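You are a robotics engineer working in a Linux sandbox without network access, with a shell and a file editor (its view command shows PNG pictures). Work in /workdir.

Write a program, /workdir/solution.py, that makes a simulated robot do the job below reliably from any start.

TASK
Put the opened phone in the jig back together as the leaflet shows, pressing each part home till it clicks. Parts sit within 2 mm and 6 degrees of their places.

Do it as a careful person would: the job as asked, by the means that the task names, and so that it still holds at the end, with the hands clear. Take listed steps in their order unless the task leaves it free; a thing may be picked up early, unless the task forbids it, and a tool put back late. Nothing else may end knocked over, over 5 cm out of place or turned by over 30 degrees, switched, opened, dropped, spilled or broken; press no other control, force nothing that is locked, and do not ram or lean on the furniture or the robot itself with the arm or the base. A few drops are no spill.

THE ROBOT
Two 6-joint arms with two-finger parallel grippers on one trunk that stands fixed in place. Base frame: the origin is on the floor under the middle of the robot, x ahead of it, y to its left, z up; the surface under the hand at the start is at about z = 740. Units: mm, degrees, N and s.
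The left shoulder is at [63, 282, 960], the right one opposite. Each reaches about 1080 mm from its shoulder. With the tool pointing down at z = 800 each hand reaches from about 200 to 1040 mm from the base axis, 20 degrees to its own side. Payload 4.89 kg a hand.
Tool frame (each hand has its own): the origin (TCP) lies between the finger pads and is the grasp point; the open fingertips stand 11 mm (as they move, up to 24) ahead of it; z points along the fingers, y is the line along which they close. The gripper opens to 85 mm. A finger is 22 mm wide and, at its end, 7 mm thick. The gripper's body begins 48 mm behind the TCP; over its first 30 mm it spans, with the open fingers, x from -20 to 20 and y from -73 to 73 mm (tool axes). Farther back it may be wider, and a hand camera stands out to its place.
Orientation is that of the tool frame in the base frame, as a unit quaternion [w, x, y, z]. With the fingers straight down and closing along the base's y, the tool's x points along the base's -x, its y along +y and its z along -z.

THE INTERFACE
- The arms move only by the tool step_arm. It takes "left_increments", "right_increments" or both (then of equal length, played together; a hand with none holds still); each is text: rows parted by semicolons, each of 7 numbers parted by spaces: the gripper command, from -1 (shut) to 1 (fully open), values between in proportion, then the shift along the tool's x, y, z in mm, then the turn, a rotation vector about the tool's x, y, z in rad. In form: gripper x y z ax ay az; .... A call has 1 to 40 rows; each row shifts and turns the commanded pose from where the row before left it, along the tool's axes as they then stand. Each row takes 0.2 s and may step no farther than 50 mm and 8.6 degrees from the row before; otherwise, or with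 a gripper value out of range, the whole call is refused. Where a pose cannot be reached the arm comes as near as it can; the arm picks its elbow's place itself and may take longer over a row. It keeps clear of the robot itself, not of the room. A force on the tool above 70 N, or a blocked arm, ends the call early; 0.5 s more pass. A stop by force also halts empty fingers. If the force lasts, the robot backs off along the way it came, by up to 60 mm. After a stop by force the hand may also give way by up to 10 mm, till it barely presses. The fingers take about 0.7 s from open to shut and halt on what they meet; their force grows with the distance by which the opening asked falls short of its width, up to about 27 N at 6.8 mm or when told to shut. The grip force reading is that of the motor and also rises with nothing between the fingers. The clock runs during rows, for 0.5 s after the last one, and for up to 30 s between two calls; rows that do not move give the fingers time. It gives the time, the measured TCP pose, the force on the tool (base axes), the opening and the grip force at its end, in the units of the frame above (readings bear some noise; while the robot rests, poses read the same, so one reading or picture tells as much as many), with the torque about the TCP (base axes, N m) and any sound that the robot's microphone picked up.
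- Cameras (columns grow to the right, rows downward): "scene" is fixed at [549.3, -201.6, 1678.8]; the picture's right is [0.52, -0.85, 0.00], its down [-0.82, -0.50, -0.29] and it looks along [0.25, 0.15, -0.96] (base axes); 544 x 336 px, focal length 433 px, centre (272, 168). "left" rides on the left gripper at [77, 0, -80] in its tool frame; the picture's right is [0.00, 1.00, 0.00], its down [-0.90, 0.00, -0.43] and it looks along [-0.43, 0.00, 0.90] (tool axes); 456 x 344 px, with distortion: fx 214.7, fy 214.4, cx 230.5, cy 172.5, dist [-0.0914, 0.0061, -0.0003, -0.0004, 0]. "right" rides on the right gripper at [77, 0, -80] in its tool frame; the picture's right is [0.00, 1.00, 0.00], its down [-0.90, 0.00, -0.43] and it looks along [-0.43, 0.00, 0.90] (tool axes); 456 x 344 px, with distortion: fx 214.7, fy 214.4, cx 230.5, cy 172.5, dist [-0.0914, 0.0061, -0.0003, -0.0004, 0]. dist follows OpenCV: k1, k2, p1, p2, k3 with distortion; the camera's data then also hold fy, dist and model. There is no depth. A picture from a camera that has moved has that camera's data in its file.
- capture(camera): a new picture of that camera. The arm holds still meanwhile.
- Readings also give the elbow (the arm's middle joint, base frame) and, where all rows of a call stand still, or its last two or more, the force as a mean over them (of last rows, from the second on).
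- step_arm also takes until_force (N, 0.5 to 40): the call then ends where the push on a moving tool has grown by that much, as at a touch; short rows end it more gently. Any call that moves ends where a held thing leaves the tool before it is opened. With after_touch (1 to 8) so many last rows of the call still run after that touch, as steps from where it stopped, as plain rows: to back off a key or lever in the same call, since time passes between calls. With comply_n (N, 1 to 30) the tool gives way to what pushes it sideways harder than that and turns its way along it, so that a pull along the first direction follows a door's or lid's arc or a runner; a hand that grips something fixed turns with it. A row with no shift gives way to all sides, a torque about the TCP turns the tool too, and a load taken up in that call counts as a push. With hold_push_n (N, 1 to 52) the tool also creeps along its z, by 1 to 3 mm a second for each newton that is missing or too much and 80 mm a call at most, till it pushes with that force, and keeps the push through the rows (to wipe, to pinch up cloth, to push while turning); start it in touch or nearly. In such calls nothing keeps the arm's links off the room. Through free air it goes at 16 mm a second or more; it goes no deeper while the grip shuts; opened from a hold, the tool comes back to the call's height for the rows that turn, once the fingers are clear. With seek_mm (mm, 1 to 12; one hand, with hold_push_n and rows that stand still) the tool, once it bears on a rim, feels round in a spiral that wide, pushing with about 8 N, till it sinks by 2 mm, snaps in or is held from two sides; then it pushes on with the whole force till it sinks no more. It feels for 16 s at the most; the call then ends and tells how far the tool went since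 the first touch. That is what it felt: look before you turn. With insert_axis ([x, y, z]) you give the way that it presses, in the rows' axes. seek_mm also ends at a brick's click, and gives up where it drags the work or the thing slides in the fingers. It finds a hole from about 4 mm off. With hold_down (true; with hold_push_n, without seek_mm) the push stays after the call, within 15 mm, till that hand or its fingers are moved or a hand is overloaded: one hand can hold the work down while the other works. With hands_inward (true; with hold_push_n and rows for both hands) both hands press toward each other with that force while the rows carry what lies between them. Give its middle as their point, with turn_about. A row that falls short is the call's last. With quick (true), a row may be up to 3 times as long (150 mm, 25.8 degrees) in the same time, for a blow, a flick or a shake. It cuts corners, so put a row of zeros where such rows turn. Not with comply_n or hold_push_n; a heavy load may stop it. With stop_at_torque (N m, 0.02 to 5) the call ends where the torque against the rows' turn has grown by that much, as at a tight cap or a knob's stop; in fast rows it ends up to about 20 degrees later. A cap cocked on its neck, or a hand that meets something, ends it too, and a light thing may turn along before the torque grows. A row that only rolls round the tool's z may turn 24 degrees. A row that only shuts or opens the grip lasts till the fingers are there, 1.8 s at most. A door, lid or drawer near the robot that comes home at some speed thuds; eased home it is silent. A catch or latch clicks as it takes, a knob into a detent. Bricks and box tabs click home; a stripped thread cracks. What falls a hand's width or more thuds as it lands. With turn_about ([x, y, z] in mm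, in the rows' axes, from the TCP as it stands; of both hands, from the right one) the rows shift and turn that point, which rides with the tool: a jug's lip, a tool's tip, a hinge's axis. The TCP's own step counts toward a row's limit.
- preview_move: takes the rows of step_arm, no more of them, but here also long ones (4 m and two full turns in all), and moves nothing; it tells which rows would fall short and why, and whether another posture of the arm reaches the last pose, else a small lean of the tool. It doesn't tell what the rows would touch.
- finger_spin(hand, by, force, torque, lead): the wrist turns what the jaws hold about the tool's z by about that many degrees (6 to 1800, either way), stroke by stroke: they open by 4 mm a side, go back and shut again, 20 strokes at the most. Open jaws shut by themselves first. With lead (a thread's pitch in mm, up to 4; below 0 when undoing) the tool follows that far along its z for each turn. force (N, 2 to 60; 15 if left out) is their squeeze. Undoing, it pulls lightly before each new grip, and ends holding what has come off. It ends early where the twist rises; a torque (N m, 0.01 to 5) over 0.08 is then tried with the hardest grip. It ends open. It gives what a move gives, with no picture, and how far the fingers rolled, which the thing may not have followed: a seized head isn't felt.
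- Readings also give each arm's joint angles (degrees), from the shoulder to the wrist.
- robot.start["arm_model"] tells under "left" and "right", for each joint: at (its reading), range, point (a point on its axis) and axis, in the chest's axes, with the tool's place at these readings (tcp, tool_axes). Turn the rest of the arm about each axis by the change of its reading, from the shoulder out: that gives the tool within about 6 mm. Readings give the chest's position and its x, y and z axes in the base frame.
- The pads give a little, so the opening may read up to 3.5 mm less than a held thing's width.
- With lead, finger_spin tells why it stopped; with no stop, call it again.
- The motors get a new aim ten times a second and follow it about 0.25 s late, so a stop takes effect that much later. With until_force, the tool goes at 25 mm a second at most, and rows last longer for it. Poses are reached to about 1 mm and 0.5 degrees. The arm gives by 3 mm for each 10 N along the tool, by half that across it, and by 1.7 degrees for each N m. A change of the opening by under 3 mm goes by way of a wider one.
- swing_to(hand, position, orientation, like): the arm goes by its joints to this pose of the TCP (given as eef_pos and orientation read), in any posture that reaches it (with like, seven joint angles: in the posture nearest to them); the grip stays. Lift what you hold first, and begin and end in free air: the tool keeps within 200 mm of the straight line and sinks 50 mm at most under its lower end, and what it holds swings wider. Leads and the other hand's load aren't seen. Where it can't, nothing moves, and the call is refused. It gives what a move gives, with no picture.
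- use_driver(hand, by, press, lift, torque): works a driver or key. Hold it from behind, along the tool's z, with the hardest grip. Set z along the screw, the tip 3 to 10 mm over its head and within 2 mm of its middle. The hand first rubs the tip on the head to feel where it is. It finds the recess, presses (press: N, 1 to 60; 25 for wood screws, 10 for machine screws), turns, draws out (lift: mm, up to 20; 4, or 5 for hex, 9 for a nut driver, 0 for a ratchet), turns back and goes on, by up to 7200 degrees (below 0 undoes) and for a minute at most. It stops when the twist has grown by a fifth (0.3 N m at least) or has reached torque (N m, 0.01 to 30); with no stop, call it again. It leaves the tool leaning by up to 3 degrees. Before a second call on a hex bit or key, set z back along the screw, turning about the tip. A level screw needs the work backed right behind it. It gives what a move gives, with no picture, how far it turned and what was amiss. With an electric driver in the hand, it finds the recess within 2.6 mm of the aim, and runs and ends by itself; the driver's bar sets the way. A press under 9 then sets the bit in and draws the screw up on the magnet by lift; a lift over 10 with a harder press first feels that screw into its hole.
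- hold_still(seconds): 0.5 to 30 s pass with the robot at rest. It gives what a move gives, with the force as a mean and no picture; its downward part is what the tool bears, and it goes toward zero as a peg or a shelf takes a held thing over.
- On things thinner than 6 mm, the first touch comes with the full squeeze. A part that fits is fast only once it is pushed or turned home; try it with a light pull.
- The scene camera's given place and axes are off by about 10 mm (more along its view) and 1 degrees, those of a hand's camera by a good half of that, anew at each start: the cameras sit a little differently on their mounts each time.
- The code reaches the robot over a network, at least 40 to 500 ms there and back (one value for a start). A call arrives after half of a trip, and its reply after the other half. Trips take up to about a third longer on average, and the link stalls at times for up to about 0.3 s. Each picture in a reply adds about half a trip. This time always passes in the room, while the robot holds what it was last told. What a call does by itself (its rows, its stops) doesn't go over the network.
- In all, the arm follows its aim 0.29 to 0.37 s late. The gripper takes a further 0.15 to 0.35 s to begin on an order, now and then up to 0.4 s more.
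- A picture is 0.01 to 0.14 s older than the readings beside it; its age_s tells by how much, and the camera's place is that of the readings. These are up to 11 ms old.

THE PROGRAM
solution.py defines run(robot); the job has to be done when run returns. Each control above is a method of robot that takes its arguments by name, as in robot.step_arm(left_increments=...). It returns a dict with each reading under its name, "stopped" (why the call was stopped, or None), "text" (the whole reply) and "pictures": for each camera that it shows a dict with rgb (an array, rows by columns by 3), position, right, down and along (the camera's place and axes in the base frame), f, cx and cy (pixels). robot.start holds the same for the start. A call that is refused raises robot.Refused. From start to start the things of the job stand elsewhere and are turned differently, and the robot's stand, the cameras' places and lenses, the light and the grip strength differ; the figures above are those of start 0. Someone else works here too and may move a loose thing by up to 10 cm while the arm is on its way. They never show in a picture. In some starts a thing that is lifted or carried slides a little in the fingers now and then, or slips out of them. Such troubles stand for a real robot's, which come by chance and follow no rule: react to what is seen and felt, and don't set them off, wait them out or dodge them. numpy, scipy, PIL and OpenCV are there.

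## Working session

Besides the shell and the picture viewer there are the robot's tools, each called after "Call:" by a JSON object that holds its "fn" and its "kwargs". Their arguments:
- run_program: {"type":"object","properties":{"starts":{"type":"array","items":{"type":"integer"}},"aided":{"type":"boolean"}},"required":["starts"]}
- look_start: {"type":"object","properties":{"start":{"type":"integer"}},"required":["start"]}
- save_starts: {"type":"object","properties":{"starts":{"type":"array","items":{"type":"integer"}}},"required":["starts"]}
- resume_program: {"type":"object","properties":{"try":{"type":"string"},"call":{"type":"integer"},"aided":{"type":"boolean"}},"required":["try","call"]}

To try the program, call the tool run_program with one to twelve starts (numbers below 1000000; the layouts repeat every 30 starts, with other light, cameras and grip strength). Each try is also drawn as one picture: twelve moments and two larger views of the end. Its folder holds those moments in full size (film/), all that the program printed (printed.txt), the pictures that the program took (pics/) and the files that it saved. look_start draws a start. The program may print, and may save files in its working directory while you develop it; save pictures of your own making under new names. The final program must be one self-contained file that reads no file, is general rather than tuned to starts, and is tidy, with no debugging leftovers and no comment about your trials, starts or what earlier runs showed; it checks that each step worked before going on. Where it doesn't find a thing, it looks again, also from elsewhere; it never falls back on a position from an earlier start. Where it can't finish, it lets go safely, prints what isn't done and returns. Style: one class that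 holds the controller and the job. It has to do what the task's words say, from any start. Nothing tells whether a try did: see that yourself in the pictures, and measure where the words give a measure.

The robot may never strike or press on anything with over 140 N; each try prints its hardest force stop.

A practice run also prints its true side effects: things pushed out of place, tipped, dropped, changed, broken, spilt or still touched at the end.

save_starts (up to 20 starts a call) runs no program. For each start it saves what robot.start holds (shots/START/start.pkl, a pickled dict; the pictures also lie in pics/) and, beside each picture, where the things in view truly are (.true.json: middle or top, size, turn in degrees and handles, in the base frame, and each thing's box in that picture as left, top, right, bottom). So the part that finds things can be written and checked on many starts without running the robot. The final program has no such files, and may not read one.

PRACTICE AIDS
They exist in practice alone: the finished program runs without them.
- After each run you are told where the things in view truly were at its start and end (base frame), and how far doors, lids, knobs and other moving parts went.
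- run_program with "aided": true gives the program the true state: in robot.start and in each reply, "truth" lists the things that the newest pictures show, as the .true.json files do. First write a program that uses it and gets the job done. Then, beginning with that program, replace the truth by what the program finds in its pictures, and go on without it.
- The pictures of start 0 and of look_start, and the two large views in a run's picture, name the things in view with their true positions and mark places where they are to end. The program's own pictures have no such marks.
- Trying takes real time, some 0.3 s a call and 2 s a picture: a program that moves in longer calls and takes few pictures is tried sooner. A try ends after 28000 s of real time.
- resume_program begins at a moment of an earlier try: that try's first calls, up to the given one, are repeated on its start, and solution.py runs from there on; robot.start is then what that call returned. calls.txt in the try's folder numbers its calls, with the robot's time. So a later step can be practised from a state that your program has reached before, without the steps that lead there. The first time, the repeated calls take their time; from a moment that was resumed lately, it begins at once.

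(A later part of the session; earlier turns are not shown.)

```bash
cd /workdir; cat src/a_geo.py src/b_draw.py src/c_vis.py; cat dev/hooks.py dev/x10.py dev/cfg.py
```

```text
"""Puts the opened phone in the jig back together, in the order of its leaflet.

Units are mm, degrees and N. Poses are 4 x 4 matrices. A thing's frame lies in its top face,
z up; in the assembled phone all frames are parallel, x toward the port end. A hand's frame is
its tool frame turned so that z points up the fingers and x away from the hand's camera.
"""
from itertools import product
from types import SimpleNamespace as Record

import cv2
import numpy as np
from scipy.fft import fft2, ifft2, irfft2, next_fast_len, rfft2
from scipy.ndimage import gaussian_filter1d, map_coordinates
from scipy.optimize import least_squares
from scipy.spatial.transform import Rotation

inv, norm = np.linalg.inv, np.linalg.norm


# ---------------------------------------------------------------- geometry

def frame(position=(0, 0, 0), axes=np.eye(3)):
    pose = np.eye(4)
    pose[:3, :3], pose[:3, 3] = axes, position
    return pose


def at(x=0, y=0, z=0, yaw=0, lean=0):
    """A pose turned about z, then leant so that its -z swings toward its +x."""
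    return frame((x, y, z), Rotation.from_euler("ZY", (yaw, -lean), degrees=True).as_matrix())


def nudge(vector):
    """The pose of a shift and a rotation vector."""
    return frame(vector[:3], Rotation.from_rotvec(vector[3:6]).as_matrix())


def difference(a, b):
    """The shift and rotation vector, in a's axes, that lead from a to b."""
    step = inv(a) @ b
    return np.r_[step[:3, 3], Rotation.from_matrix(step[:3, :3]).as_rotvec()]


def carry(pose, points):
    return np.asarray(points, float) @ pose[:3, :3].T + pose[:3, 3]


def yaw_of(pose):
    return np.degrees(np.arctan2(-pose[0, 1], pose[1, 1]))


def slope_of(pose):
    """The sine of a pose's tilt."""
    return norm(pose[:2, 2])


def wrap(angle, period=360):
    return (angle + period / 2) % period - period / 2


def crossing(starts, ends):
    """The point nearest to lines, each given by two of its points."""
    rays = [(b - a) / norm(b - a) for a, b in zip(starts, ends)]
    across = [np.eye(3) - np.outer(ray, ray) for ray in rays]
    return np.linalg.solve(sum(across), sum(m @ a for m, a in zip(across, starts)))


def box(x0, x1, y0, y1, radii=(0, 0, 0, 0)):
    """Counter-clockwise outline of a rectangle; the radii run from the (x1, y1) corner on."""
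    points = []
    corners = ((x1, y1, 1, 1), (x0, y1, -1, 1), (x0, y0, -1, -1), (x1, y0, 1, -1))
    for quarter, ((x, y, sx, sy), r) in enumerate(zip(corners, radii)):
        for a in np.radians(np.linspace(0, 90, 7 if r else 1) + 90 * quarter):
            points.append((x + r * (np.cos(a) - sx), y + r * (np.sin(a) - sy)))
    return np.array(points)


def rim_of(outline):
    """Points in space at even steps round an outline."""
    closed = np.insert(np.vstack([outline, outline[:1]]), 2, 0, 1)
    run = np.r_[0, np.cumsum(norm(np.diff(closed, axis=0), axis=1))]
    return np.transpose([np.interp(np.arange(0, run[-1], 1.5), run, axis) for axis in closed.T])


def disc(x, y, r):
    a = np.linspace(0, 2 * np.pi, 24, endpoint=False)
    return np.c_[x + r * np.cos(a), y + r * np.sin(a)]


# ---------------------------------------------------------------- what the things look like

# A drawing lists patches, later ones on top: outline, height, colour (None for an opening) and
# the height of the wall under its edge (None where the edge is not one to measure).
TRAY, MAT, JIG = (88, 130, 162), (112, 145, 122), (98, 102, 110)
BLACK, DARK, STEEL, GOLD = (30, 32, 33), (44, 47, 47), (150, 160, 157), (188, 165, 105)
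BOARD, PLATE, ORANGE = (50, 78, 102), (150, 150, 162), (172, 95, 45)

HANDSET = [(box(*clamp), 0, ORANGE, 3) for clamp in (
    (-58, -37.8, 33, 42), (37.8, 58, 33, 42), (-58, -37.8, -42, -33), (37.8, 58, -42, -33),
    (-77.9, -69, -20, 20), (69, 77.9, -20, 20))] + [
    (box(-70.5, 70.5, -34.5, 34.5, (9, 9, 9, 9)), 2.8, BLACK, None),
    (box(-53, 46.2, -29, 29), 0, PLATE, None),
    (box(-39, -18.2, -7.05, 11.5), 0, (115, 92, 52), 0),
    (box(2.55, 6.55, -23.3, 4.6), 0, (78, 82, 78), 0),
    (box(28.55, 32.55, -23.3, 4.6), 0, (78, 82, 78), 0)]


def can(x, y):
    holes = [(disc(i * x / 2, j * y / 2, 0.55), 0, DARK, 0) for i in (-1, 1) for j in (-1, 1)]
    return [(box(-x, x, -y, y), 0, STEEL, 2.4)] + holes


DRAWINGS = {
    "small camera": [(box(-4, 4, -4, 4), 0, (35, 37, 39), 3.5),
                     (disc(0, 0, 1.7), 0.4, (60, 63, 80), 0)],
    "earpiece": [(box(-3, 3, -7, 7), 0, STEEL, 3), (box(-1.5, 1.5, -5, 5), 0, BLACK, 0)],
    "port board": [(box(-7, 7, -19, 19), 0, (64, 98, 56), 1.1),
                   (disc(0, -10, 3.5), 0.2, (160, 135, 65), 0),
                   (box(2, 7, 5.5, 12.5), 2.2, STEEL, None)],
    "coin motor": [(disc(0, 0, 5), 0, (135, 115, 62), 3), (disc(0, 0, 2.5), 0.2, BLACK, 0)],
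    "main board": [
        (np.array([(47.5, 28), (-47.5, 28), (-47.5, -28), (-3.3, -28), (-3.3, 17.6),
                   (47.5, 17.6)]), 0, BOARD, 1.1),
        (box(-26.4, -8.2, 8.8, 23), 1.3, (170, 178, 178), 1.3),
        (box(-25.3, -9.3, 9.9, 21.9), 1.3, DARK, 0),
        (box(-44.1, -34.9, -21.8, -14.6), 1.3, (170, 178, 178), 1.3),
        (box(-43, -36, -20.7, -15.7), 1.3, DARK, 0),
        (box(-29.5, -4.3, -24.5, -6.3), 1.4, STEEL, 1.4),
        (box(-28.4, -5.4, -23.4, -7.4), 1.2, DARK, 0),
        (box(-42.4, -36.4, -2, 2), 0.1, GOLD, 0),
        (box(38.8, 44.4, 20, 25.6), 0.9, DARK, 1)] + [
        (box(x - 1.3, x + 1.3, y - 0.7, y + 0.7), 0.5, GOLD, 0)
        for x in (-22.2, -17.7, -13.2) for y in (-17.4, -13.4)],
    "small can": can(6.5, 5.5),
    "large can": can(11, 9),
    "sim card": [(np.array([(11, 7.5), (-11, 7.5), (-11, -7.5), (7.5, -7.5), (11, -4)]),
                  0, (162, 60, 54), 1),
                 (box(-9, 9, 2.05, 5.25), 0.2, (205, 203, 197), 0)],
    "large camera": [(box(-5.5, 5.5, -5.5, 5.5), 0, STEEL, 3.6),
                     (disc(0, 0, 4.1), 0.2, DARK, 0), (disc(0, 0, 2.2), 0.4, (58, 61, 88), 0)],
    "camera cover": [(box(-15, 15, -30.7, 30.7, (0, 6, 6, 0)), 0, (100, 105, 107), 2),
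                     (box(0.3, 13.3, -6.5, 6.5), 0, None, -1)] + [
        (box(-11, 9, y - 0.8, y + 0.8), 0.1, GOLD, 0) for y in (-23.2, -18.2, 22.8)],
    "loudspeaker": [(box(-9, 9, -30.7, 30.7, (6, 0, 0, 6)), 0, DARK, 2),
                    (box(-5.5, 5.5, -22, -5), 0.2, STEEL, 0),
                    (box(-4.9, -2.2, 12, 18), 0.2, (170, 118, 52), 0)],
    "battery": [(box(-26, 26, -22, 22), 0, (165, 170, 162), 5),
                (box(-26, -19, -22, 22), 0, ORANGE, 5)],
    "back cover": [(box(-70, 70, -34, 34, (9, 9, 9, 9)), 0, (50, 113, 120), 4),
                   (disc(-45, 0, 6.8), 0.4, STEEL, 0), (disc(-45, 0, 5.2), 0.6, DARK, 0)] + [
        (box(x - 0.5, x + 0.5, -20, -7), 0.2, (25, 58, 62), None) for x in (52.6, 54.9, 57.1, 59.4)],
}


# ---------------------------------------------------------------- measuring in pictures

OPPONENTS = np.float32([[0.58, 0.58, 0.58], [1.4, 0, -1.4], [0.8, -1.6, 0.8]])
TILTS = [at(yaw=way) @ at(lean=angle) @ at(yaw=-way)
         for angle, count in ((0, 1), (13, 6), (26, 12), (40, 12))
         for way in range(0, 360, 360 // count)]


def replace(record, **fields):
    return Record(**{**vars(record), **fields})


def log_colour(rgb):
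    return np.log(np.asarray(rgb, np.float32) + 12)


def fingertip(opening):
    """How far the fingertips stand beyond the TCP."""
    return np.sqrt(57.15 ** 2 - (opening / 2 - 5.5) ** 2) - 32.9


def project(view, points):
    q = carry(inv(view.camera), points)
    fx, fy, cx, cy, k1, k2, p1, p2 = view.lens
    x, y = np.moveaxis(q[..., :2] / np.maximum(q[..., 2:], 1), -1, 0)
    r = x * x + y * y
    radial = 1 + k1 * r + k2 * r * r
    return np.stack([cx + fx * (x * radial + 2 * p1 * x * y + p2 * (r + 2 * x * x)),
                     cy + fy * (y * radial + 2 * p2 * x * y + p1 * (r + 2 * y * y))], -1)


def in_sight(view, points, margin=1.0):
    """Which points lie in the picture and are not hidden by the hand's own fingers."""
    u, v = np.moveaxis(project(view, points), -1, 0)
    eye = carry(inv(view.hand), view.camera[:3, 3])
    ray = carry(inv(view.hand), points) - eye
    to_tips = (-fingertip(view.opening) - margin - eye[2]) / np.minimum(ray[..., 2], -1)
    to_far_side = (11 + margin - eye[0]) / np.maximum(ray[..., 0], 1)
    last = eye + np.minimum(np.minimum(to_tips, to_far_side), 1)[..., None] * ray
    hidden = (last[..., 0] > -11 - margin) & (abs(last[..., 1]) > view.opening / 2 - margin)
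    height, width = view.image.shape[:2]
    return (u > 3) & (u < width - 4) & (v > 3) & (v < height - 45) & ~hidden


def sample(view, points):
    pixels = project(view, points).astype(np.float32)
    return cv2.remap(view.image, pixels[..., 0], pixels[..., 1], cv2.INTER_CUBIC,
                     borderMode=cv2.BORDER_REPLICATE)


def edges_of(drawing, ground):
    """Points along a drawing's edges, with their normals, walls and contrasts (0 if unknown)."""
    outlines = [patch[0].astype(np.float32) for patch in drawing]
    ground = ground or (np.nan,) * 3
    colours = [log_colour(patch[2] or ground) for patch in drawing] + [log_colour(ground)]

    def patch_at(point):
        for index in reversed(range(len(outlines))):
            if cv2.pointPolygonTest(outlines[index], tuple(map(float, point)), False) > 0:
                return index
        return -1

    rows = []
    for index, (outline, height, _, wall) in enumerate(drawing):
        for a, b in zip(outline, np.roll(outline, -1, 0)) if wall is not None else ():
            length = norm(b - a)
            along = (b - a) / length
            normal = np.array([along[1], -along[0]])
            count = int(np.clip(length - 1, 1, 24))
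            for offset in (np.arange(count) - (count - 1) / 2) * (length - 1) / count:
                point = (a + b) / 2 + offset * along
                outside = patch_at(point + 0.2 * normal)
                contrast = colours[index] - colours[outside]
                if patch_at(point - 0.2 * normal) == index > outside and not norm(contrast) < 0.15:
                    rows.append([*point, height, *normal, 0, *contrast, wall,
                                 min(1, length / count), index])
    rows = np.nan_to_num(rows)
    return Record(points=rows[:, :3], normals=rows[:, 3:6], contrast=rows[:, 6:9],
                  wall=rows[:, 9], weight=rows[:, 10], patch=rows[:, 11])


def trace(view, edges, pose, reach):
    """Seeks each edge point along its normal: the offsets, and how they vary with the pose."""
    ray = carry(inv(pose), view.camera[:3, 3]) - edges.points
    slant = (ray * edges.normals).sum(1) / ray[:, 2]
    grain = np.maximum(norm(ray, axis=1) / 130, 1)
    steps = np.outer(grain, np.arange(-reach - 0.3, reach + 0.31, 0.1))
    across = edges.points[:, None] + steps[..., None] * edges.normals[:, None]
    along = np.cross(edges.normals, (0, 0, 1))[:, None]
    profile = sum(sample(view, carry(pose, across + side * along)) for side in (-0.3, 0, 0.3)) / 3
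    profile = profile / (profile.mean(1, keepdims=True) + 12)
    slope = -gaussian_filter1d(profile, 2.5, axis=1, order=1, mode="nearest")[:, 3:-3]
    seen, wanted = slope @ OPPONENTS.T, edges.contrast @ OPPONENTS.T
    likeness = (((seen * wanted[:, None]).sum(-1) + 1e-9)
                / (norm(seen, axis=2) * norm(wanted, axis=1)[:, None] + 1e-9))
    slope = norm(slope, axis=2) * np.clip(2 * likeness, 0, 1)
    peak, each = slope.argmax(1), np.arange(len(slope))
    inner = np.clip(peak, 1, slope.shape[1] - 2)
    a, b, c = (slope[each, inner + i] for i in (-1, 0, 1))
    offset = steps[each, inner + 3] + 0.05 * grain * (a - c) / np.minimum(a + c - 2 * b, -1e-9)
    usable = in_sight(view, carry(pose, edges.points)) & (slant * edges.wall < 0.3)
    found = usable & (peak == inner) & (b > 0.004 + 0.012 * norm(edges.contrast, axis=1))
    pull = edges.normals - np.outer(slant, (0, 0, 1))
    return Record(offset=offset / grain, usable=usable, found=found, weight=edges.weight,
                  rates=np.c_[pull, np.cross(edges.points, pull)] / grain[:, None])


def fit(views, edges, guess, slack, reaches=(2, 1.3, 0.8, 0.8)):
    """Moves a drawing onto the edges in the views. Slack tells how far off the guess may be.

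    Returns the pose and the share of the edges in sight that agree with it.
    """
    stiffness = 1 / np.r_[slack[:3], np.radians(slack[3:])] ** 2
    pose = guess
    for reach in reaches:
        traces = [trace(view, edges, pose, reach) for view in views]
        offset, usable, found, rates, weight = (
            np.concatenate([getattr(one, key) for one in traces])
            for key in ("offset", "usable", "found", "rates", "weight"))
        step, drift = np.zeros(6), difference(guess, pose)
        for scale in np.geomspace(reach, 0.25, 8):
            trust = found * weight / (1 + ((offset - rates @ step) / scale) ** 2) / 0.4 ** 2
            step = np.linalg.solve(rates.T @ (rates * trust[:, None]) + np.diag(stiffness),
                                   rates.T @ (offset * trust) - stiffness * drift)
        pose = pose @ nudge(step)
    agree = found & (abs(offset - rates @ step) < 0.45)
    return pose, weight[agree].sum() / max(weight[usable].sum(), 0.2 * weight.sum() / len(views))


def radius_of(drawing):
    return max(norm(patch[0], axis=1).max() for patch in drawing)


def slopes(rgb, softness):
    """Smoothed gradients of brightness and hue, in x and in y."""
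    image = cv2.GaussianBlur(log_colour(np.maximum(rgb, 0)) @ OPPONENTS.T, (0, 0), softness)
    both = [cv2.Sobel(image, cv2.CV_32F, i, 1 - i, scale=1 / 8) for i in (1, 0)]
    return np.dstack(both).transpose(2, 0, 1).copy()


def render(drawing, ground, yaw, pixel):
    """The drawing from above, with its origin in the middle pixel."""
    fine = 5
    outlines = [patch[0] @ at(yaw=yaw)[:2, :2].T / pixel for patch in drawing]
    half = np.ceil(abs(np.vstack(outlines)).max(0) + 3).astype(int)
    image = np.full((*(fine * (2 * half[::-1] + 1)), 3), ground, np.uint8)
    for outline, patch in zip(outlines, drawing):
        corners = np.round(((outline + half) * fine + fine // 2) * 16).astype(np.int32)
        cv2.fillPoly(image, [corners], patch[2] or ground, shift=4)
    return cv2.resize(image, tuple(map(int, 2 * half + 1)), interpolation=cv2.INTER_AREA)


def match(view, drawing, ground, centre, span, yaws, count=1):
    """The best places for a drawing in the plane of the pose centre: a list of (score, pose)."""
    radius = radius_of(drawing)
    grain = norm(view.camera[:3, 3] - centre[:3, 3]) / view.lens[0]
    pixel = np.clip(radius / 20, grain, 2 * grain)
    steps = np.arange(-(span + radius) // pixel - 8, (span + radius) // pixel + 9) * pixel
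    grid = carry(centre, np.stack([*np.meshgrid(steps, steps), np.zeros((len(steps),) * 2)], -1))
    seen = in_sight(view, grid, 4)
    if seen.sum() < 200:
        return []
    left, top, width, height = cv2.boundingRect(seen.astype(np.uint8))
    window = np.s_[top:top + height, left:left + width]
    grid, seen = grid[window], seen[window]
    found = slopes(sample(view, grid), 0.8)
    found *= seen / (norm(found, axis=0) + 0.06)
    shape = [next_fast_len(int(side + radius / pixel + 6), True) for side in seen.shape]
    found = rfft2(found, shape)
    scores, best_yaw = np.full(seen.shape, -1.0), np.zeros(seen.shape)
    for yaw in yaws:
        wanted = slopes(render(drawing, ground, yaw, pixel), 0.8)
        size = norm(wanted, axis=0)
        wanted = rfft2(wanted / (size + 0.15), shape)
        score = np.roll(irfft2((found * wanted.conj()).sum(0), shape),
                        np.array(size.shape) // 2, (0, 1))[:height, :width]
        score /= (size / (size + 0.15)).sum()
        best_yaw[score > scores] = yaw
        scores = np.maximum(scores, score)
    scores[norm(grid - centre[:3, 3], axis=-1) > span] = -1
    hits = []
    for _ in range(count):
        spot = np.unravel_index(scores.argmax(), scores.shape)
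        hits.append((scores[spot], at(*grid[spot], yaw_of(centre) + best_yaw[spot])))
        scores[norm(grid - grid[spot], axis=-1) < radius] = -1
    return hits


def best(hits):
    return max(hits, key=lambda hit: hit[0])


def level_grid(reach_x, reach_y, pixel):
    steps = [np.arange(-(reach // pixel), reach // pixel + 1) * pixel for reach in (reach_x, reach_y)]
    return np.stack(np.meshgrid(*steps, [0]), -1)[:, :, 0]


def ridges(rgb, floor):
    """Edges whatever their sign: complex numbers, turned twice as far as the edge."""
    x, y = np.split(slopes(rgb, 0.8), 2)
    doubled = ((x + 1j * y) ** 2).sum(0)
    return (doubled / (np.sqrt(abs(doubled)) + floor) ** 2).astype(np.complex64)


def sweep(views, drawing, centre):
    """For each tilt, the best pose of a drawing near a place, on any ground: (score, pose)."""
    radius = radius_of(drawing)
    pixel, span, yaws = max(0.65, radius / 20), 10 + 0.4 * radius, range(0, 360, 8)
    flat = level_grid(*[span + radius + 3 * pixel] * 2, pixel)
    inside, shape = np.nonzero(norm(flat, axis=-1) < span), [next_fast_len(len(flat))] * 2
    wanted = []
    for yaw in yaws:
        image = ridges(render(drawing, (255, 0, 255), yaw, pixel), 0.05)
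        padded = np.pad(image / abs(image).sum(), [(0, shape[0] - n) for n in image.shape])
        wanted.append(fft2(np.roll(padded, -(np.array(image.shape) // 2), (0, 1))).conj())
    softness = 0.45 * pixel * views[0].lens[0] / norm((views[0].camera - centre)[:3, 3]) - 0.4
    views = [replace(view, image=cv2.GaussianBlur(view.image, (0, 0), max(softness, 0.01)))
             for view in views]
    hits = []
    for tilt in (tilt for tilt in TILTS if radius * slope_of(tilt) < 36):
        layers = []
        for z in np.arange(-13, 13, 2.5 * pixel):
            plane = centre @ tilt @ at(z=z)
            grid = carry(plane, flat)
            seen = [in_sight(view, grid, 3) for view in views]
            found = sum(ridges(sample(view, grid), 0.02) * mask for view, mask in zip(views, seen))
            found /= np.maximum(sum(seen), 2)
            scores = ifft2(fft2(found, shape) * wanted).real[:, inside[0], inside[1]]
            turn, spot = np.unravel_index(scores.argmax(), scores.shape)
            layers.append((scores.max(), plane @ at(*flat[inside][spot], yaws[turn])))
        hits.append(best(layers))
    return hits


def locate(views, drawing, centre):
    """The pose of a drawing that lies near a place in any way: (merit, pose)."""
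    hits = sorted(sweep(views, drawing, centre), key=lambda hit: 0.15 * slope_of(hit[1]) - hit[0])
    edges, fits = edges_of(drawing, None), []
    reaches = (*np.geomspace(1.5 + radius_of(drawing) / 9, 1.3, 4), 0.8, 0.8)
    for score, guess in hits[:10]:
        pose, share = fit(views, edges, guess, (3, 3, 4, 8, 8, 6), reaches)
        fits.append((score + share - 0.3 * slope_of(pose), pose))
    return best(fits)


def likeness(views, drawing, pose):
    """How well the marks within a drawing's outline correlate with what the views show there."""
    pixel = max(0.4, radius_of(drawing) / 40)
    wanted = render(drawing, drawing[0][2], 0, pixel)
    body = render([(*patch[:2], patch[2] and (255,) * 3) for patch in drawing], (0,) * 3, 0, pixel)
    grid = carry(pose, level_grid(*(np.array(wanted.shape[1::-1]) / 2 * pixel), pixel))
    inner = cv2.erode(body[..., 0], None, iterations=3) > 250
    marks = []
    for image, mask in [(wanted, inner)] + [
            (sample(view, grid).clip(0), inner & in_sight(view, grid, 3)) for view in views]:
        image = log_colour(image) * mask[..., None]
        near, far = (cv2.GaussianBlur(image, (0, 0), softness) / (
            cv2.GaussianBlur(mask * 1.0, (0, 0), softness)[..., None] + 1e-6) for softness in (1, 5))
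        marks.append((near - far) * mask[..., None])
    seen = sum(marks[1:])
    return (marks[0] * seen).sum() / (norm(marks[0]) * norm(seen) + 1e-9)


def changes(before, after, stale, grid):
    """How much two views from one place differ at a grid's points, outside a stale outline."""
    mask = np.zeros(before.image.shape[:2], np.float32)
    cv2.fillPoly(mask, [project(before, stale).astype(np.int32)], 1)
    mask = sample(replace(before, image=cv2.dilate(mask, None, iterations=5)), grid)
    valid = in_sight(before, grid, 6) & (mask < 0.5)
    old, new = (cv2.GaussianBlur(log_colour(sample(view, grid).clip(0)) @ OPPONENTS.T, (0, 0), 0.7)
                for view in (before, after))
    new -= np.median((new - old)[valid], 0)
    beyond = np.maximum(new - cv2.dilate(old, None), cv2.erode(old, None) - new).max(-1)
    return np.clip(beyond / 0.1 - 0.4, 0, 1) * valid



def clutter(views, grid):
    """How rich in edges the views are round each point of a grid."""
    seen = [in_sight(view, grid, 6) for view in views]
    edges = sum(abs(ridges(sample(view, grid), 0.02)) * mask for view, mask in zip(views, seen))
    return cv2.GaussianBlur((edges + 0.01) / (sum(seen) + 0.05), (0, 0), 2)



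import pickle
np.set_printoptions(suppress=True, precision=2, linewidth=200)
TRUE = {'port board':'green port board','main board':'blue main board','small can':'small shield can','large can':'large shield can','camera cover':'grey camera cover','loudspeaker':'black loudspeaker','battery':'orange-tipped battery','back cover':'teal back cover'}
class Logged(PhoneAssembly):
    count=0; truth={}; tag='start'; nsound=0
    def picture(self):
        robot=self.robot; outer=self
        class Spy:
            def capture(s,**k):
                r=robot.capture(**k); outer.truth={t['name']:t for t in r.get('truth',[])}; return r
        self.robot=Spy(); v=super().picture(); self.robot=robot
        import inspect as I
        who=[f.function for f in I.stack()[1:4] if f.function not in('look','note')][0]
        self.count+=1; name='v%03d_%s_%s'%(self.count,who,self.tag.replace(' ','_'))
        d=dict(vars(v)); d['image']=v.image.astype(np.uint8); d.update(truth=self.truth,handset=self.handset,held=self.held and vars(self.held),seated=dict(self.seated),arm=self.hand,time=self.reply['time_s'])
        pickle.dump(d,open(name+'.pkl','wb')); return v
    def assemble(self,part):
        self.tag=part.name; print('==',part.name,'t',self.reply['time_s'],'v',self.count); return super().assemble(part)
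    def send(self,*a,**k):
        r=super().send(*a,**k)
        if len(self.sounds)>self.nsound: print('   HEARD',self.sounds[self.nsound:],'t',self.reply['time_s']); self.nsound=len(self.sounds)
        if r and ('until_force' not in k or 'left the tool' in self.reply['stopped']): print('   STOPPED',self.reply['stopped'])
        return r
    def rel(self,T,ref): q=inv(ref)@T; return np.r_[q[:3,3],yaw_of(q)]
    def true(self,name,ref):
        t=self.truth.get(TRUE.get(name,name))
        if not t: return 'true -'
        return 'true %s tilt %s z %s'%(self.rel(at(*t['centre'],t['yaw']),ref)[[0,1,3]],t['tilt'],np.array(t['foot_top_z'])-753)
    def tips(self,name):
        P={p.name:p for p in PARTS}[name]; s=self.seat(P); T=self.pose()
        low=carry(T,[(x,0,-fingertip(self.reading('opening'))) for x in(-11,11)])[:,2].min()-self.handset[2,3]
        return '%s low %.1f op %.1f/%.1f'%(self.rel(T@self.held.pose,s) if self.held else self.rel(T,s)[:2],low,self.reading('opening'),self.reading('grasp_force'))
    def note(self,what,*a):
        P={p.name:p for p in PARTS}
        if what=='calibrated': print(what,self.hand,a[0][:3],np.degrees(a[0][3:6]),'sd %.2f'%a[1],a[2],a[3],'handset',self.rel(self.handset,at(742.67,-49.71,753,-45)),'t',self.reply['time_s'])
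        elif what=='measured': print('  measured m%.2f q%.2f'%a[1:3],'tilt %.0f g%d'%(np.degrees(np.arccos(min(1,a[3][2,2]))),a[5]),self.rel(a[3],self.handset),self.true(a[0],a[3]))
        elif what=='examined': print('  examined m%.2f L%.2f'%a[1:3],'tilt %.0f'%np.degrees(np.arccos(min(1,a[3][2,2]))),self.rel(a[3],self.handset),self.true(a[0],a[3]))
        elif what=='changed': print('  changed %.2f'%a[1],self.rel(a[2],self.handset)[:3])
        elif what in('stirring','stirred','turned'): print('  '+what,a[0],self.rel(self.pose(),self.handset),'f',self.reading('ft_force'),self.reading('joint angles') if what=='turned' else '')
        elif what=='inspected': print('  inspected m%.2f q%.2f'%a[1:3],self.rel(a[3],self.seat(P[a[0]]))[[0,1,3]],self.true(a[0],self.seat(P[a[0]])))
        elif what=='gripped':
            self.picture(); w=a[1]; print('  gripped',w.hand,w.width,'yaw %.0f lean %.0f'%(yaw_of(self.pose()),np.degrees(np.arccos(w.grip[2,2]))),a[2][:3],'op',self.reading('opening'),self.reading('grasp_force'),self.true(a[0],self.pose()@self.held.pose))
        elif what=='over':
            self.picture(); print('  over',self.tips(a[0]),self.true(a[0],self.pose()@self.held.pose))
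        elif what in('touched','releasing','released','pressed','squared','sliding','slid'): print('  '+what,self.tips(a[0]),'f',self.reading('ft_force'))
        elif what in('lost','missed'):
            print('  '+what.upper()+' at',self.rel(self.pose(),self.handset),self.reading('opening'),self.reading('grasp_force')); self.picture(); print('     ',self.true(a[0],self.handset))
        else: print('  '+what,*a)
    def survey(self,parts,places,*a):
        super().survey(parts,places,*a)
        if parts: print('  survey',len(parts),len(places),'t',self.reply['time_s'])
def guarded(f):
    def run(robot):
        import traceback,sys
        try: f(robot)
        except Exception: traceback.print_exc(file=sys.stdout)
        print(' '*3000+'end')
    return run
run=guarded(lambda robot:Logged(robot).run())
class Y(Logged):
    """flip every part once (FLIPS), or drop it once on its way"""
    rng=None; dropping=False; done=(); skip=(); flips=False
    def send(self,steps,openings=None,**k):
        if self.dropping and norm(steps[0][:2])>8 and self.dropping==2: self.dropping=1
        elif self.dropping and norm(steps[0][:2])>8:
            self.dropping=False; i=max(0,int(self.rng.integers(-1,sum(norm(s)>0 for s in steps)))); a=self.asked[self.hand]
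            steps=(list(steps)+[np.zeros(6)]*3)[:i+3]; print('  DROP %d'%i)
            super().send(steps,[a]*i+[a+10]*3); self.fingers(a); return True
        return super().send(steps,openings,**k)
    def put(self,part):
        if part.name not in self.done and part.name in DROPS: self.done+=(part.name,); self.dropping=int(self.rng.integers(1,3))
        try: return super().put(part)
        finally: self.dropping=False
    def assemble(self,part):
        if part.name in self.skip: return
        try: super().assemble(part)
        except RuntimeError as e:
            print('  GAVE UP',e); self.let_go()
            self.seated[part.name]=inv(self.handset)@self.seat(part)
            while self.clicks()-self.sounds.count('pop')<len(self.seated): self.sounds.append('snap'); self.nsound+=1
            if part.name=='main board': self.skip+=tuple(p.name for p in PARTS if p.base)
    def find(self,part,w):
        pose=super().find(part,w)
        if self.flips and part.name not in self.done and pose is not None:
            self.done+=(part.name,); print('  DROP flip'); return pose@FLIP
        return pose
def run(robot):
    j=Y(robot); j.rng=np.random.default_rng(int(abs(robot.start['left_eef_pos'][0])*10)+SEED); j.flips=FLIPS; j.skip=SKIP; j.run()
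run=guarded(run)
ATTEMPTS=10
ATTEMPTS=14
SEED=0; FLIPS=False; SKIP=('port board','camera cover','loudspeaker'); DROPS=('small camera','earpiece','coin motor','small can','large can','large camera','sim card','back cover')
```

Call:
{"fn": "run_program", "kwargs": {"starts": [0,1,2,3,4,5,6,7,8,9], "aided": true}}

```text
start 0: the program ran to its end; ended at 1282 s after 530 calls; force stops 0; side effects: none; picture: runs/031_start0/film.png
truly, at the start (base frame, mm): earpiece middle [708.0, 107.0, 755.0], turned -47.0 degrees; green port board middle [933.0, -166.0, 755.0], turned -43.0 degrees; blue main board middle [592.0, 90.0, 754.0], turned 43.0 degrees; large shield can middle [615.0, 16.0, 753.0], turned -47.0 degrees; small shield can middle [659.0, 59.0, 753.0], turned -47.0 degrees; large camera middle [711.0, 195.0, 755.0], turned -47.0 degrees; sim card middle [991.0, -108.0, 753.0], turned -43.0 degrees; grey camera cover middle [659.0, 154.0, 752.0], turned -47.0 degrees; black loudspeaker middle [890.0, -125.0, 753.0], turned -43.0 degrees; orange-tipped battery middle [855.0, -206.0, 756.0], turned 137.0 degrees; teal back cover middle [840.0, 30.0, 758.0], turned -36.0 degrees; open handset middle [742.0, -50.0, 754.0], turned -45.0 degrees; blue parts rest middle [653.0, 111.0, 746.0], turned -47.0 degrees; phone leaflet middle [959.0, 162.0, 873.0], turned -40.0 degrees; blue parts rest middle [913.0, -144.0, 746.0], turned -43.0 degrees; blue parts rest middle [840.0, 30.0, 749.0], turned -36.0 degrees
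truly, at the end (base frame, mm): earpiece middle [708.0, 107.0, 755.0], turned -47.0 degrees; green port board middle [702.0, -207.0, 741.0], turned -24.0 degrees; blue main board middle [592.0, 90.0, 754.0], turned 43.0 degrees; large shield can middle [615.0, 16.0, 753.0], turned -47.0 degrees; small shield can middle [659.0, 59.0, 753.0], turned -47.0 degrees; large camera middle [711.0, 195.0, 755.0], turned -47.0 degrees; sim card middle [593.0, -111.0, 740.0], turned -67.0 degrees; grey camera cover middle [659.0, 154.0, 752.0], turned -47.0 degrees; black loudspeaker middle [890.0, -125.0, 753.0], turned -43.0 degrees; orange-tipped battery middle [855.0, -206.0, 756.0], turned 137.0 degrees; teal back cover middle [840.0, 30.0, 758.0], turned -36.0 degrees
                                                                                                                                                                                                                                                                                                                                                                                                                                                                                                                                                                                                                                                                                                                                                                                                                                                                                                                                                                                                                                                                                                                                                                                                                                                                                                                                                                                                                                                                                                                                                                                                                                                                                      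                                                                                                                                                                                                                                                                                                                                                                                                                                                                                                                                                                                                                                                                                                                                                                                                                                                                                                          end

start 1: the program ran to its end; ended at 2001 s after 951 calls; force stops 0; side effects: none; picture: runs/031_start1/film.png
truly, at the start (base frame, mm): earpiece middle [620.0, 113.0, 755.0], turned -28.0 degrees; small camera middle [642.0, 162.0, 755.0], turned -28.0 degrees; green port board middle [899.0, -220.0, 755.0], turned -44.0 degrees; blue main board middle [517.0, 57.0, 754.0], turned 62.0 degrees; large shield can middle [564.0, -5.0, 753.0], turned -28.0 degrees; small shield can middle [591.0, 51.0, 753.0], turned -28.0 degrees; large camera middle [594.0, 196.0, 755.0], turned -28.0 degrees; sim card middle [958.0, -163.0, 753.0], turned -44.0 degrees; grey camera cover middle [558.0, 140.0, 752.0], turned -28.0 degrees; black loudspeaker middle [856.0, -178.0, 753.0], turned -44.0 degrees; orange-tipped battery middle [819.0, -259.0, 756.0], turned 136.0 degrees; teal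 back cover middle [847.0, 16.0, 758.0], turned -44.0 degrees; blue parts rest middle [567.0, 97.0, 746.0], turned -28.0 degrees; open handset middle [742.0, -50.0, 754.0], turned -45.0 degrees; phone leaflet middle [988.0, 137.0, 873.0], turned -48.0 degrees; blue parts rest middle [879.0, -198.0, 746.0], turned -44.0 degrees
truly, at the end (base frame, mm): earpiece middle [620.0, 113.0, 755.0], turned -28.0 degrees; small camera middle [642.0, 162.0, 755.0], turned -28.0 degrees; green port board middle [686.0, -176.0, 742.0], turned 23.0 degrees; blue main board middle [517.0, 57.0, 754.0], turned 62.0 degrees; large shield can middle [564.0, -5.0, 753.0], turned -28.0 degrees; small shield can middle [591.0, 51.0, 753.0], turned -28.0 degrees; large camera middle [594.0, 196.0, 755.0], turned -28.0 degrees; sim card middle [619.0, -125.0, 740.0], turned -21.0 degrees; grey camera cover middle [558.0, 140.0, 752.0], turned -28.0 degrees; black loudspeaker middle [856.0, -178.0, 753.0], turned -44.0 degrees; orange-tipped battery middle [819.0, -259.0, 756.0], turned 136.0 degrees; teal back cover middle [847.0, 16.0, 758.0], turned -44.0 degrees
                                                                                                                                                                                                                                                                                                                                                                                                                                                                                                                                                                                                                                                                                                                                                                                                                                                                                                                                                                                                                                                                                                                                                                                                                                                                             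                                                                                                                                                                                                                                                                                                                                                                                                                                                                                                                                                                                                                                                                                                                                                                                                                                                                                                                                                                                                                                                                                                                                                                                                                                                                                                                   end

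start 2: the program ran to its end; ended at 2075 s after 968 calls; force stops 0; side effects: none; picture: runs/031_start2/film.png
truly, at the start (base frame, mm): earpiece middle [615.0, 88.0, 755.0], turned -67.0 degrees; small camera middle [663.0, 113.0, 755.0], turned -67.0 degrees; green port board middle [943.0, -195.0, 755.0], turned -42.0 degrees; blue main board middle [501.0, 111.0, 754.0], turned 23.0 degrees; large shield can middle [497.0, 33.0, 753.0], turned -67.0 degrees; small shield can middle [553.0, 59.0, 753.0], turned -67.0 degrees; large camera middle [648.0, 169.0, 755.0], turned -67.0 degrees; sim card middle [1000.0, -135.0, 753.0], turned -42.0 degrees; grey camera cover middle [585.0, 149.0, 752.0], turned -67.0 degrees; black loudspeaker middle [899.0, -154.0, 753.0], turned -42.0 degrees; orange-tipped battery middle [866.0, -236.0, 756.0], turned 138.0 degrees; teal back cover middle [855.0, 4.0, 758.0], turned -52.0 degrees; blue parts rest middle [565.0, 110.0, 746.0], turned -67.0 degrees; open handset middle [742.0, -50.0, 754.0], turned -45.0 degrees; blue parts rest middle [922.0, -173.0, 746.0], turned -42.0 degrees; charger board middle [967.0, -313.0, 757.0], turned -45.0 degrees
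truly, at the end (base frame, mm): green port board middle [652.0, -159.0, 742.0], turned -25.0 degrees; blue main board middle [501.0, 111.0, 754.0], turned 23.0 degrees; large shield can middle [497.0, 33.0, 753.0], turned -67.0 degrees; small shield can middle [553.0, 59.0, 753.0], turned -67.0 degrees; sim card middle [619.0, -116.0, 740.0], turned -84.0 degrees; grey camera cover middle [585.0, 149.0, 752.0], turned -67.0 degrees; black loudspeaker middle [899.0, -154.0, 753.0], turned -42.0 degrees; orange-tipped battery middle [866.0, -236.0, 756.0], turned 138.0 degrees; teal back cover middle [855.0, 4.0, 758.0], turned -52.0 degrees
                                                                                                                                                                                                                                                                                                                                                                                                                                                                                                                                                                                                                                                                                                                                                                                                                                                                                                                                                                                                                                                                                                                                                                                                                                                                                                                                                                                                                                                                                                                                                                                                                                                                                                                                                                                                                    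                                                                                                                                                                                                                                                                                                                                                                                                                                                                                                                                                                                                                                                                                                                                                                            end

start 3: the program ran to its end; ended at 1166 s after 531 calls; force stops 0; side effects: none; picture: runs/031_start3/film.png
truly, at the start (base frame, mm): earpiece middle [640.0, 119.0, 755.0], turned -38.0 degrees; small camera middle [669.0, 164.0, 755.0], turned -38.0 degrees; green port board middle [907.0, -208.0, 755.0], turned -32.0 degrees; blue main board middle [528.0, 83.0, 754.0], turned 52.0 degrees; large shield can middle [563.0, 14.0, 753.0], turned -38.0 degrees; small shield can middle [599.0, 64.0, 753.0], turned -38.0 degrees; large camera middle [629.0, 206.0, 755.0], turned -38.0 degrees; sim card middle [952.0, -140.0, 753.0], turned -32.0 degrees; grey camera cover middle [583.0, 158.0, 752.0], turned -38.0 degrees; black loudspeaker middle [856.0, -176.0, 753.0], turned -32.0 degrees; orange-tipped battery middle [837.0, -263.0, 756.0], turned 148.0 degrees; teal back cover middle [789.0, 63.0, 758.0], turned -38.0 degrees; blue parts rest middle [585.0, 114.0, 746.0], turned -38.0 degrees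; blue parts rest middle [789.0, 63.0, 749.0], turned -38.0 degrees; phone leaflet middle [981.0, 127.0, 873.0], turned -45.0 degrees; blue parts rest middle [882.0, -191.0, 746.0], turned -32.0 degrees
truly, at the end (base frame, mm): earpiece middle [640.0, 119.0, 755.0], turned -38.0 degrees; small camera middle [669.0, 164.0, 755.0], turned -38.0 degrees; green port board middle [645.0, -155.0, 742.0], turned -25.0 degrees; blue main board middle [528.0, 83.0, 754.0], turned 52.0 degrees; large shield can middle [563.0, 14.0, 753.0], turned -38.0 degrees; small shield can middle [599.0, 64.0, 753.0], turned -38.0 degrees; large camera middle [629.0, 206.0, 755.0], turned -38.0 degrees; sim card middle [595.0, -115.0, 740.0], turned -50.0 degrees; grey camera cover middle [583.0, 158.0, 752.0], turned -38.0 degrees; black loudspeaker middle [856.0, -176.0, 753.0], turned -32.0 degrees; orange-tipped battery middle [837.0, -263.0, 756.0], turned 148.0 degrees; teal back cover middle [789.0, 63.0, 758.0], turned -38.0 degrees
                                                                                                                                                                                                                                                                                                                                                                                                                                                                                                                                                                                                                                                                                                                                                                                                                                                                                                                                                                                                                                                                                                                                                                                                                                                                                                                                                                                                          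                                                                                                                                                                                                                                                                                                                                                                                                                                                                                                                                                                                                                                                                                                                                                                                                                                                                                                                                                                                                                                                                                                                                                                                      end

start 4: the program ran to its end; ended at 1933 s after 936 calls; force stops 0; side effects: none; picture: runs/031_start4/film.png
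truly, at the start (base frame, mm): earpiece middle [650.0, 111.0, 755.0], turned -60.0 degrees; green port board middle [942.0, -193.0, 755.0], turned -53.0 degrees; blue main board middle [533.0, 119.0, 754.0], turned 30.0 degrees; large shield can middle [540.0, 42.0, 753.0], turned -60.0 degrees; small shield can middle [592.0, 75.0, 753.0], turned -60.0 degrees; large camera middle [672.0, 196.0, 755.0], turned -60.0 degrees; sim card middle [1009.0, -145.0, 753.0], turned -53.0 degrees; grey camera cover middle [612.0, 168.0, 752.0], turned -60.0 degrees; black loudspeaker middle [906.0, -145.0, 753.0], turned -53.0 degrees; orange-tipped battery middle [857.0, -218.0, 756.0], turned 127.0 degrees; teal back cover middle [830.0, 51.0, 758.0], turned -41.0 degrees; blue parts rest middle [597.0, 126.0, 746.0], turned -60.0 degrees; open handset middle [742.0, -50.0, 754.0], turned -45.0 degrees; blue parts rest middle [830.0, 51.0, 749.0], turned -41.0 degrees
truly, at the end (base frame, mm): earpiece middle [650.0, 111.0, 755.0], turned -60.0 degrees; green port board middle [684.0, -163.0, 742.0], turned -13.0 degrees; blue main board middle [533.0, 119.0, 754.0], turned 30.0 degrees; large shield can middle [540.0, 42.0, 753.0], turned -60.0 degrees; small shield can middle [592.0, 75.0, 753.0], turned -60.0 degrees; large camera middle [672.0, 196.0, 755.0], turned -60.0 degrees; sim card middle [671.0, -115.0, 740.0], turned -133.0 degrees; grey camera cover middle [612.0, 168.0, 752.0], turned -60.0 degrees; black loudspeaker middle [906.0, -145.0, 753.0], turned -53.0 degrees; orange-tipped battery middle [857.0, -218.0, 756.0], turned 127.0 degrees; teal back cover middle [830.0, 51.0, 758.0], turned -41.0 degrees
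                                                                                                                                                                                                                                                                                                                                                                                                                                                                                                                                                                                                                                                                                                                                                                                                                                                                                                                                                                                                                                                                                                                                                                                                                                                                                                                                                                                                                                                                                                                                                                                                                                                                                                                                                                                                                                                                                                                                                                                                                                                                                                                                                                                                                                                                                                                                                                                                                                                                                                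                                                                                                end

start 5: the program ran to its end; ended at 1976 s after 992 calls; force stops 0; side effects: none; picture: runs/031_start5/film.png
truly, at the start (base frame, mm): earpiece middle [597.0, 72.0, 755.0], turned -29.0 degrees; green port board middle [901.0, -211.0, 755.0], turned -49.0 degrees; blue main board middle [493.0, 19.0, 754.0], turned 61.0 degrees; large shield can middle [538.0, -44.0, 753.0], turned -29.0 degrees; small shield can middle [566.0, 12.0, 753.0], turned -29.0 degrees; large camera middle [573.0, 156.0, 755.0], turned -29.0 degrees; sim card middle [964.0, -159.0, 753.0], turned -49.0 degrees; grey camera cover middle [536.0, 101.0, 752.0], turned -29.0 degrees; black loudspeaker middle [861.0, -165.0, 753.0], turned -49.0 degrees; orange-tipped battery middle [818.0, -242.0, 756.0], turned 131.0 degrees; teal back cover middle [858.0, 39.0, 758.0], turned -43.0 degrees; blue parts rest middle [544.0, 58.0, 746.0], turned -29.0 degrees; phone leaflet middle [945.0, 188.0, 873.0], turned -43.0 degrees; blue parts rest middle [882.0, -187.0, 746.0], turned -49.0 degrees; open handset middle [742.0, -50.0, 754.0], turned -45.0 degrees; charger board middle [967.0, -313.0, 757.0], turned -45.0 degrees
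truly, at the end (base frame, mm): earpiece middle [597.0, 72.0, 755.0], turned -29.0 degrees; green port board middle [661.0, -163.0, 742.0], turned -6.0 degrees; blue main board middle [493.0, 19.0, 754.0], turned 61.0 degrees; large shield can middle [538.0, -44.0, 753.0], turned -29.0 degrees; small shield can middle [566.0, 12.0, 753.0], turned -29.0 degrees; large camera middle [573.0, 156.0, 755.0], turned -29.0 degrees; sim card middle [613.0, -111.0, 740.0], turned -22.0 degrees; grey camera cover middle [536.0, 101.0, 752.0], turned -29.0 degrees; black loudspeaker middle [861.0, -165.0, 753.0], turned -49.0 degrees; orange-tipped battery middle [818.0, -242.0, 756.0], turned 131.0 degrees; teal back cover middle [858.0, 39.0, 758.0], turned -43.0 degrees
                                                                                                                                                                                                                                                                                                                                                                                                                                                                                                                                                                                                                                                                                                                                                                                                                                                                                                                                                                                                                                                                                                                                                                                                                                                                                                                                                                                                                                                                                                                                                                                                                                                                                       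                                                                                                                                                                                                                                                                                                                                                                                                                                                                                                                                                                                                                                                                                                                                                                                                                                                                                                         end

start 6: the program ran to its end; ended at 1901 s after 929 calls; force stops 0; side effects: none; picture: runs/031_start6/film.png
truly, at the start (base frame, mm): earpiece middle [654.0, 117.0, 755.0], turned -43.0 degrees; green port board middle [874.0, -212.0, 755.0], turned -46.0 degrees; blue main board middle [540.0, 91.0, 754.0], turned 47.0 degrees; large shield can middle [569.0, 19.0, 753.0], turned -43.0 degrees; small shield can middle [610.0, 66.0, 753.0], turned -43.0 degrees; large camera middle [651.0, 205.0, 755.0], turned -43.0 degrees; sim card middle [934.0, -156.0, 753.0], turned -46.0 degrees; grey camera cover middle [602.0, 160.0, 752.0], turned -43.0 degrees; black loudspeaker middle [832.0, -169.0, 753.0], turned -46.0 degrees; orange-tipped battery middle [793.0, -248.0, 756.0], turned 134.0 degrees; teal back cover middle [815.0, 35.0, 758.0], turned -42.0 degrees; blue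 parts rest middle [599.0, 116.0, 746.0], turned -43.0 degrees; blue parts rest middle [815.0, 35.0, 749.0], turned -42.0 degrees; phone leaflet middle [966.0, 140.0, 873.0], turned -47.0 degrees; open handset middle [742.0, -50.0, 754.0], turned -45.0 degrees
truly, at the end (base frame, mm): earpiece middle [654.0, 117.0, 755.0], turned -43.0 degrees; green port board middle [667.0, -166.0, 742.0], turned -66.0 degrees; blue main board middle [540.0, 91.0, 754.0], turned 47.0 degrees; large shield can middle [569.0, 19.0, 753.0], turned -43.0 degrees; small shield can middle [610.0, 66.0, 753.0], turned -43.0 degrees; large camera middle [651.0, 205.0, 755.0], turned -43.0 degrees; sim card middle [653.0, -126.0, 740.0], turned -52.0 degrees; grey camera cover middle [602.0, 160.0, 752.0], turned -43.0 degrees; black loudspeaker middle [832.0, -169.0, 753.0], turned -46.0 degrees; orange-tipped battery middle [793.0, -248.0, 756.0], turned 134.0 degrees; teal back cover middle [815.0, 35.0, 758.0], turned -42.0 degrees
                                                                                                                                                                                                                                                                                                                                                                                                                                                                                                                                                                                                                                                                                                                                                                                                                                                                                                                                                                                                                                                                                                                                                                                                                                                                                                                                                                                                                 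                                                                                                                                                                                                                                                                                                                                                                                                                                                                                                                                                                                                                                                                                                                                                                                                                                                                                                                                                                                                                                                                                                                                                                               end

start 7: the program ran to its end; ended at 1918 s after 925 calls; force stops 0; side effects: none; picture: runs/031_start7/film.png
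truly, at the start (base frame, mm): earpiece middle [625.0, 100.0, 755.0], turned -43.0 degrees; small camera middle [659.0, 142.0, 755.0], turned -43.0 degrees; green port board middle [946.0, -189.0, 755.0], turned -45.0 degrees; blue main board middle [511.0, 74.0, 754.0], turned 47.0 degrees; large shield can middle [539.0, 2.0, 753.0], turned -43.0 degrees; small shield can middle [580.0, 49.0, 753.0], turned -43.0 degrees; large camera middle [622.0, 187.0, 755.0], turned -43.0 degrees; sim card middle [1005.0, -133.0, 753.0], turned -45.0 degrees; grey camera cover middle [573.0, 143.0, 752.0], turned -43.0 degrees; black loudspeaker middle [904.0, -147.0, 753.0], turned -45.0 degrees; orange-tipped battery middle [867.0, -227.0, 756.0], turned 135.0 degrees; teal back cover middle [864.0, 14.0, 758.0], turned -50.0 degrees; blue parts rest middle [570.0, 99.0, 746.0], turned -43.0 degrees; open handset middle [742.0, -50.0, 754.0], turned -45.0 degrees; blue parts rest middle [926.0, -167.0, 746.0], turned -45.0 degrees; charger board middle [967.0, -313.0, 757.0], turned -45.0 degrees
truly, at the end (base frame, mm): green port board middle [642.0, -173.0, 742.0], turned -30.0 degrees; blue main board middle [511.0, 74.0, 754.0], turned 47.0 degrees; large shield can middle [539.0, 2.0, 753.0], turned -43.0 degrees; small shield can middle [580.0, 49.0, 753.0], turned -43.0 degrees; large camera middle [622.0, 187.0, 755.0], turned -43.0 degrees; sim card middle [611.0, -126.0, 740.0], turned -54.0 degrees; grey camera cover middle [573.0, 143.0, 752.0], turned -43.0 degrees; black loudspeaker middle [904.0, -147.0, 753.0], turned -45.0 degrees; orange-tipped battery middle [867.0, -227.0, 756.0], turned 135.0 degrees; teal back cover middle [864.0, 14.0, 758.0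], turned -50.0 degrees
                                                                                                                                                                                                                                                                                                                                                                                                                                                                                                                                                                                                                                                                                                                                                                                                                                                                                                                                                                                                                                                                                                                                                                                                                                                                                                                                                                                                                                                                                                                                                                                                                                                                                                                                                                                                                                                                                                                                                                                                                                                                                                                                                                                                                                                                                                                                                                                                                                                                        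                                                                                                                        end

start 8: the program ran to its end; ended at 970 s after 520 calls; force stops 0; side effects: none; picture: runs/031_start8/film.png
truly, at the start (base frame, mm): earpiece middle [623.0, 74.0, 755.0], turned -70.0 degrees; small camera middle [673.0, 96.0, 755.0], turned -70.0 degrees; green port board middle [918.0, -191.0, 755.0], turned -55.0 degrees; blue main board middle [510.0, 103.0, 754.0], turned 20.0 degrees; large shield can middle [502.0, 26.0, 753.0], turned -70.0 degrees; small shield can middle [560.0, 49.0, 753.0], turned -70.0 degrees; large camera middle [660.0, 154.0, 755.0], turned -70.0 degrees; sim card middle [986.0, -145.0, 753.0], turned -55.0 degrees; grey camera cover middle [596.0, 137.0, 752.0], turned -70.0 degrees; black loudspeaker middle [883.0, -141.0, 753.0], turned -55.0 degrees; orange-tipped battery middle [832.0, -213.0, 756.0], turned 125.0 degrees; teal back cover middle [811.0, 37.0, 758.0], turned -37.0 degrees; phone leaflet middle [907.0, 231.0, 873.0], turned -48.0 degrees; blue parts rest middle [574.0, 99.0, 746.0], turned -70.0 degrees; open handset middle [742.0, -50.0, 754.0], turned -45.0 degrees; blue parts rest middle [811.0, 37.0, 749.0], turned -37.0 degrees
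truly, at the end (base frame, mm): earpiece middle [623.0, 74.0, 755.0], turned -70.0 degrees; green port board middle [635.0, -168.0, 742.0], turned -14.0 degrees; blue main board middle [510.0, 103.0, 754.0], turned 20.0 degrees; large shield can middle [502.0, 26.0, 753.0], turned -70.0 degrees; small shield can middle [560.0, 49.0, 753.0], turned -70.0 degrees; large camera middle [660.0, 154.0, 755.0], turned -70.0 degrees; sim card middle [597.0, -113.0, 740.0], turned -33.0 degrees; grey camera cover middle [596.0, 137.0, 752.0], turned -70.0 degrees; black loudspeaker middle [883.0, -141.0, 753.0], turned -55.0 degrees; orange-tipped battery middle [832.0, -213.0, 756.0], turned 125.0 degrees; teal back cover middle [811.0, 37.0, 758.0], turned -37.0 degrees
                                                                                                                                                                                                                                                                                                                                                                                                                                                                                                                                                                                                                                                                                                                                                                                                                                                                                                                                                                                                                                                                                                                                                                                                                                                                                                                                                                                                                                                                                                                                                                                                                                                                                      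                                                                                                                                                                                                                                                                                                                                                                                                                                                                                                                                                                                                                                                                                                                                                                                                                                                                                                          end

start 9: the program ran to its end; ended at 1347 s after 517 calls; force stops 0; side effects: none; picture: runs/031_start9/film.png
truly, at the start (base frame, mm): earpiece middle [667.0, 116.0, 755.0], turned -63.0 degrees; green port board middle [901.0, -227.0, 755.0], turned -33.0 degrees; blue main board middle [551.0, 131.0, 754.0], turned 27.0 degrees; large shield can middle [553.0, 53.0, 753.0], turned -63.0 degrees; small shield can middle [607.0, 84.0, 753.0], turned -63.0 degrees; large camera middle [694.0, 200.0, 755.0], turned -63.0 degrees; sim card middle [947.0, -159.0, 753.0], turned -33.0 degrees; grey camera cover middle [632.0, 175.0, 752.0], turned -63.0 degrees; black loudspeaker middle [851.0, -194.0, 753.0], turned -33.0 degrees; orange-tipped battery middle [831.0, -280.0, 756.0], turned 147.0 degrees; teal back cover middle [831.0, 28.0, 758.0], turned -45.0 degrees; open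 handset middle [742.0, -50.0, 754.0], turned -45.0 degrees; blue parts rest middle [615.0, 135.0, 746.0], turned -63.0 degrees; blue parts rest middle [877.0, -209.0, 746.0], turned -33.0 degrees; blue parts rest middle [831.0, 28.0, 749.0], turned -45.0 degrees
truly, at the end (base frame, mm): green port board middle [900.0, -229.0, 755.0], turned -33.0 degrees; blue main board middle [551.0, 131.0, 754.0], turned 27.0 degrees; large shield can middle [553.0, 53.0, 753.0], turned -63.0 degrees; small shield can middle [607.0, 84.0, 753.0], turned -63.0 degrees; sim card middle [671.0, -78.0, 740.0], turned -2.0 degrees; grey camera cover middle [632.0, 175.0, 752.0], turned -63.0 degrees; black loudspeaker middle [851.0, -194.0, 753.0], turned -33.0 degrees; orange-tipped battery middle [831.0, -280.0, 756.0], turned 147.0 degrees; teal back cover middle [831.0, 28.0, 758.0], turned -45.0 degrees
                                                                                                                                                                                                                                                                                                                                                                                                                                                                                                                                                                                                                                                                                                                                                                                                                                                                                                                                                                                                                                                                                                                                                                                                                                                                                                                                                                                                                                                                                                                                             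                                                                                                                                                                                                                                                                                                                                                                                                                                                                                                                                                                                                                                                                                                                                                                                                                                                                                                                                                                                                                                                   end
```

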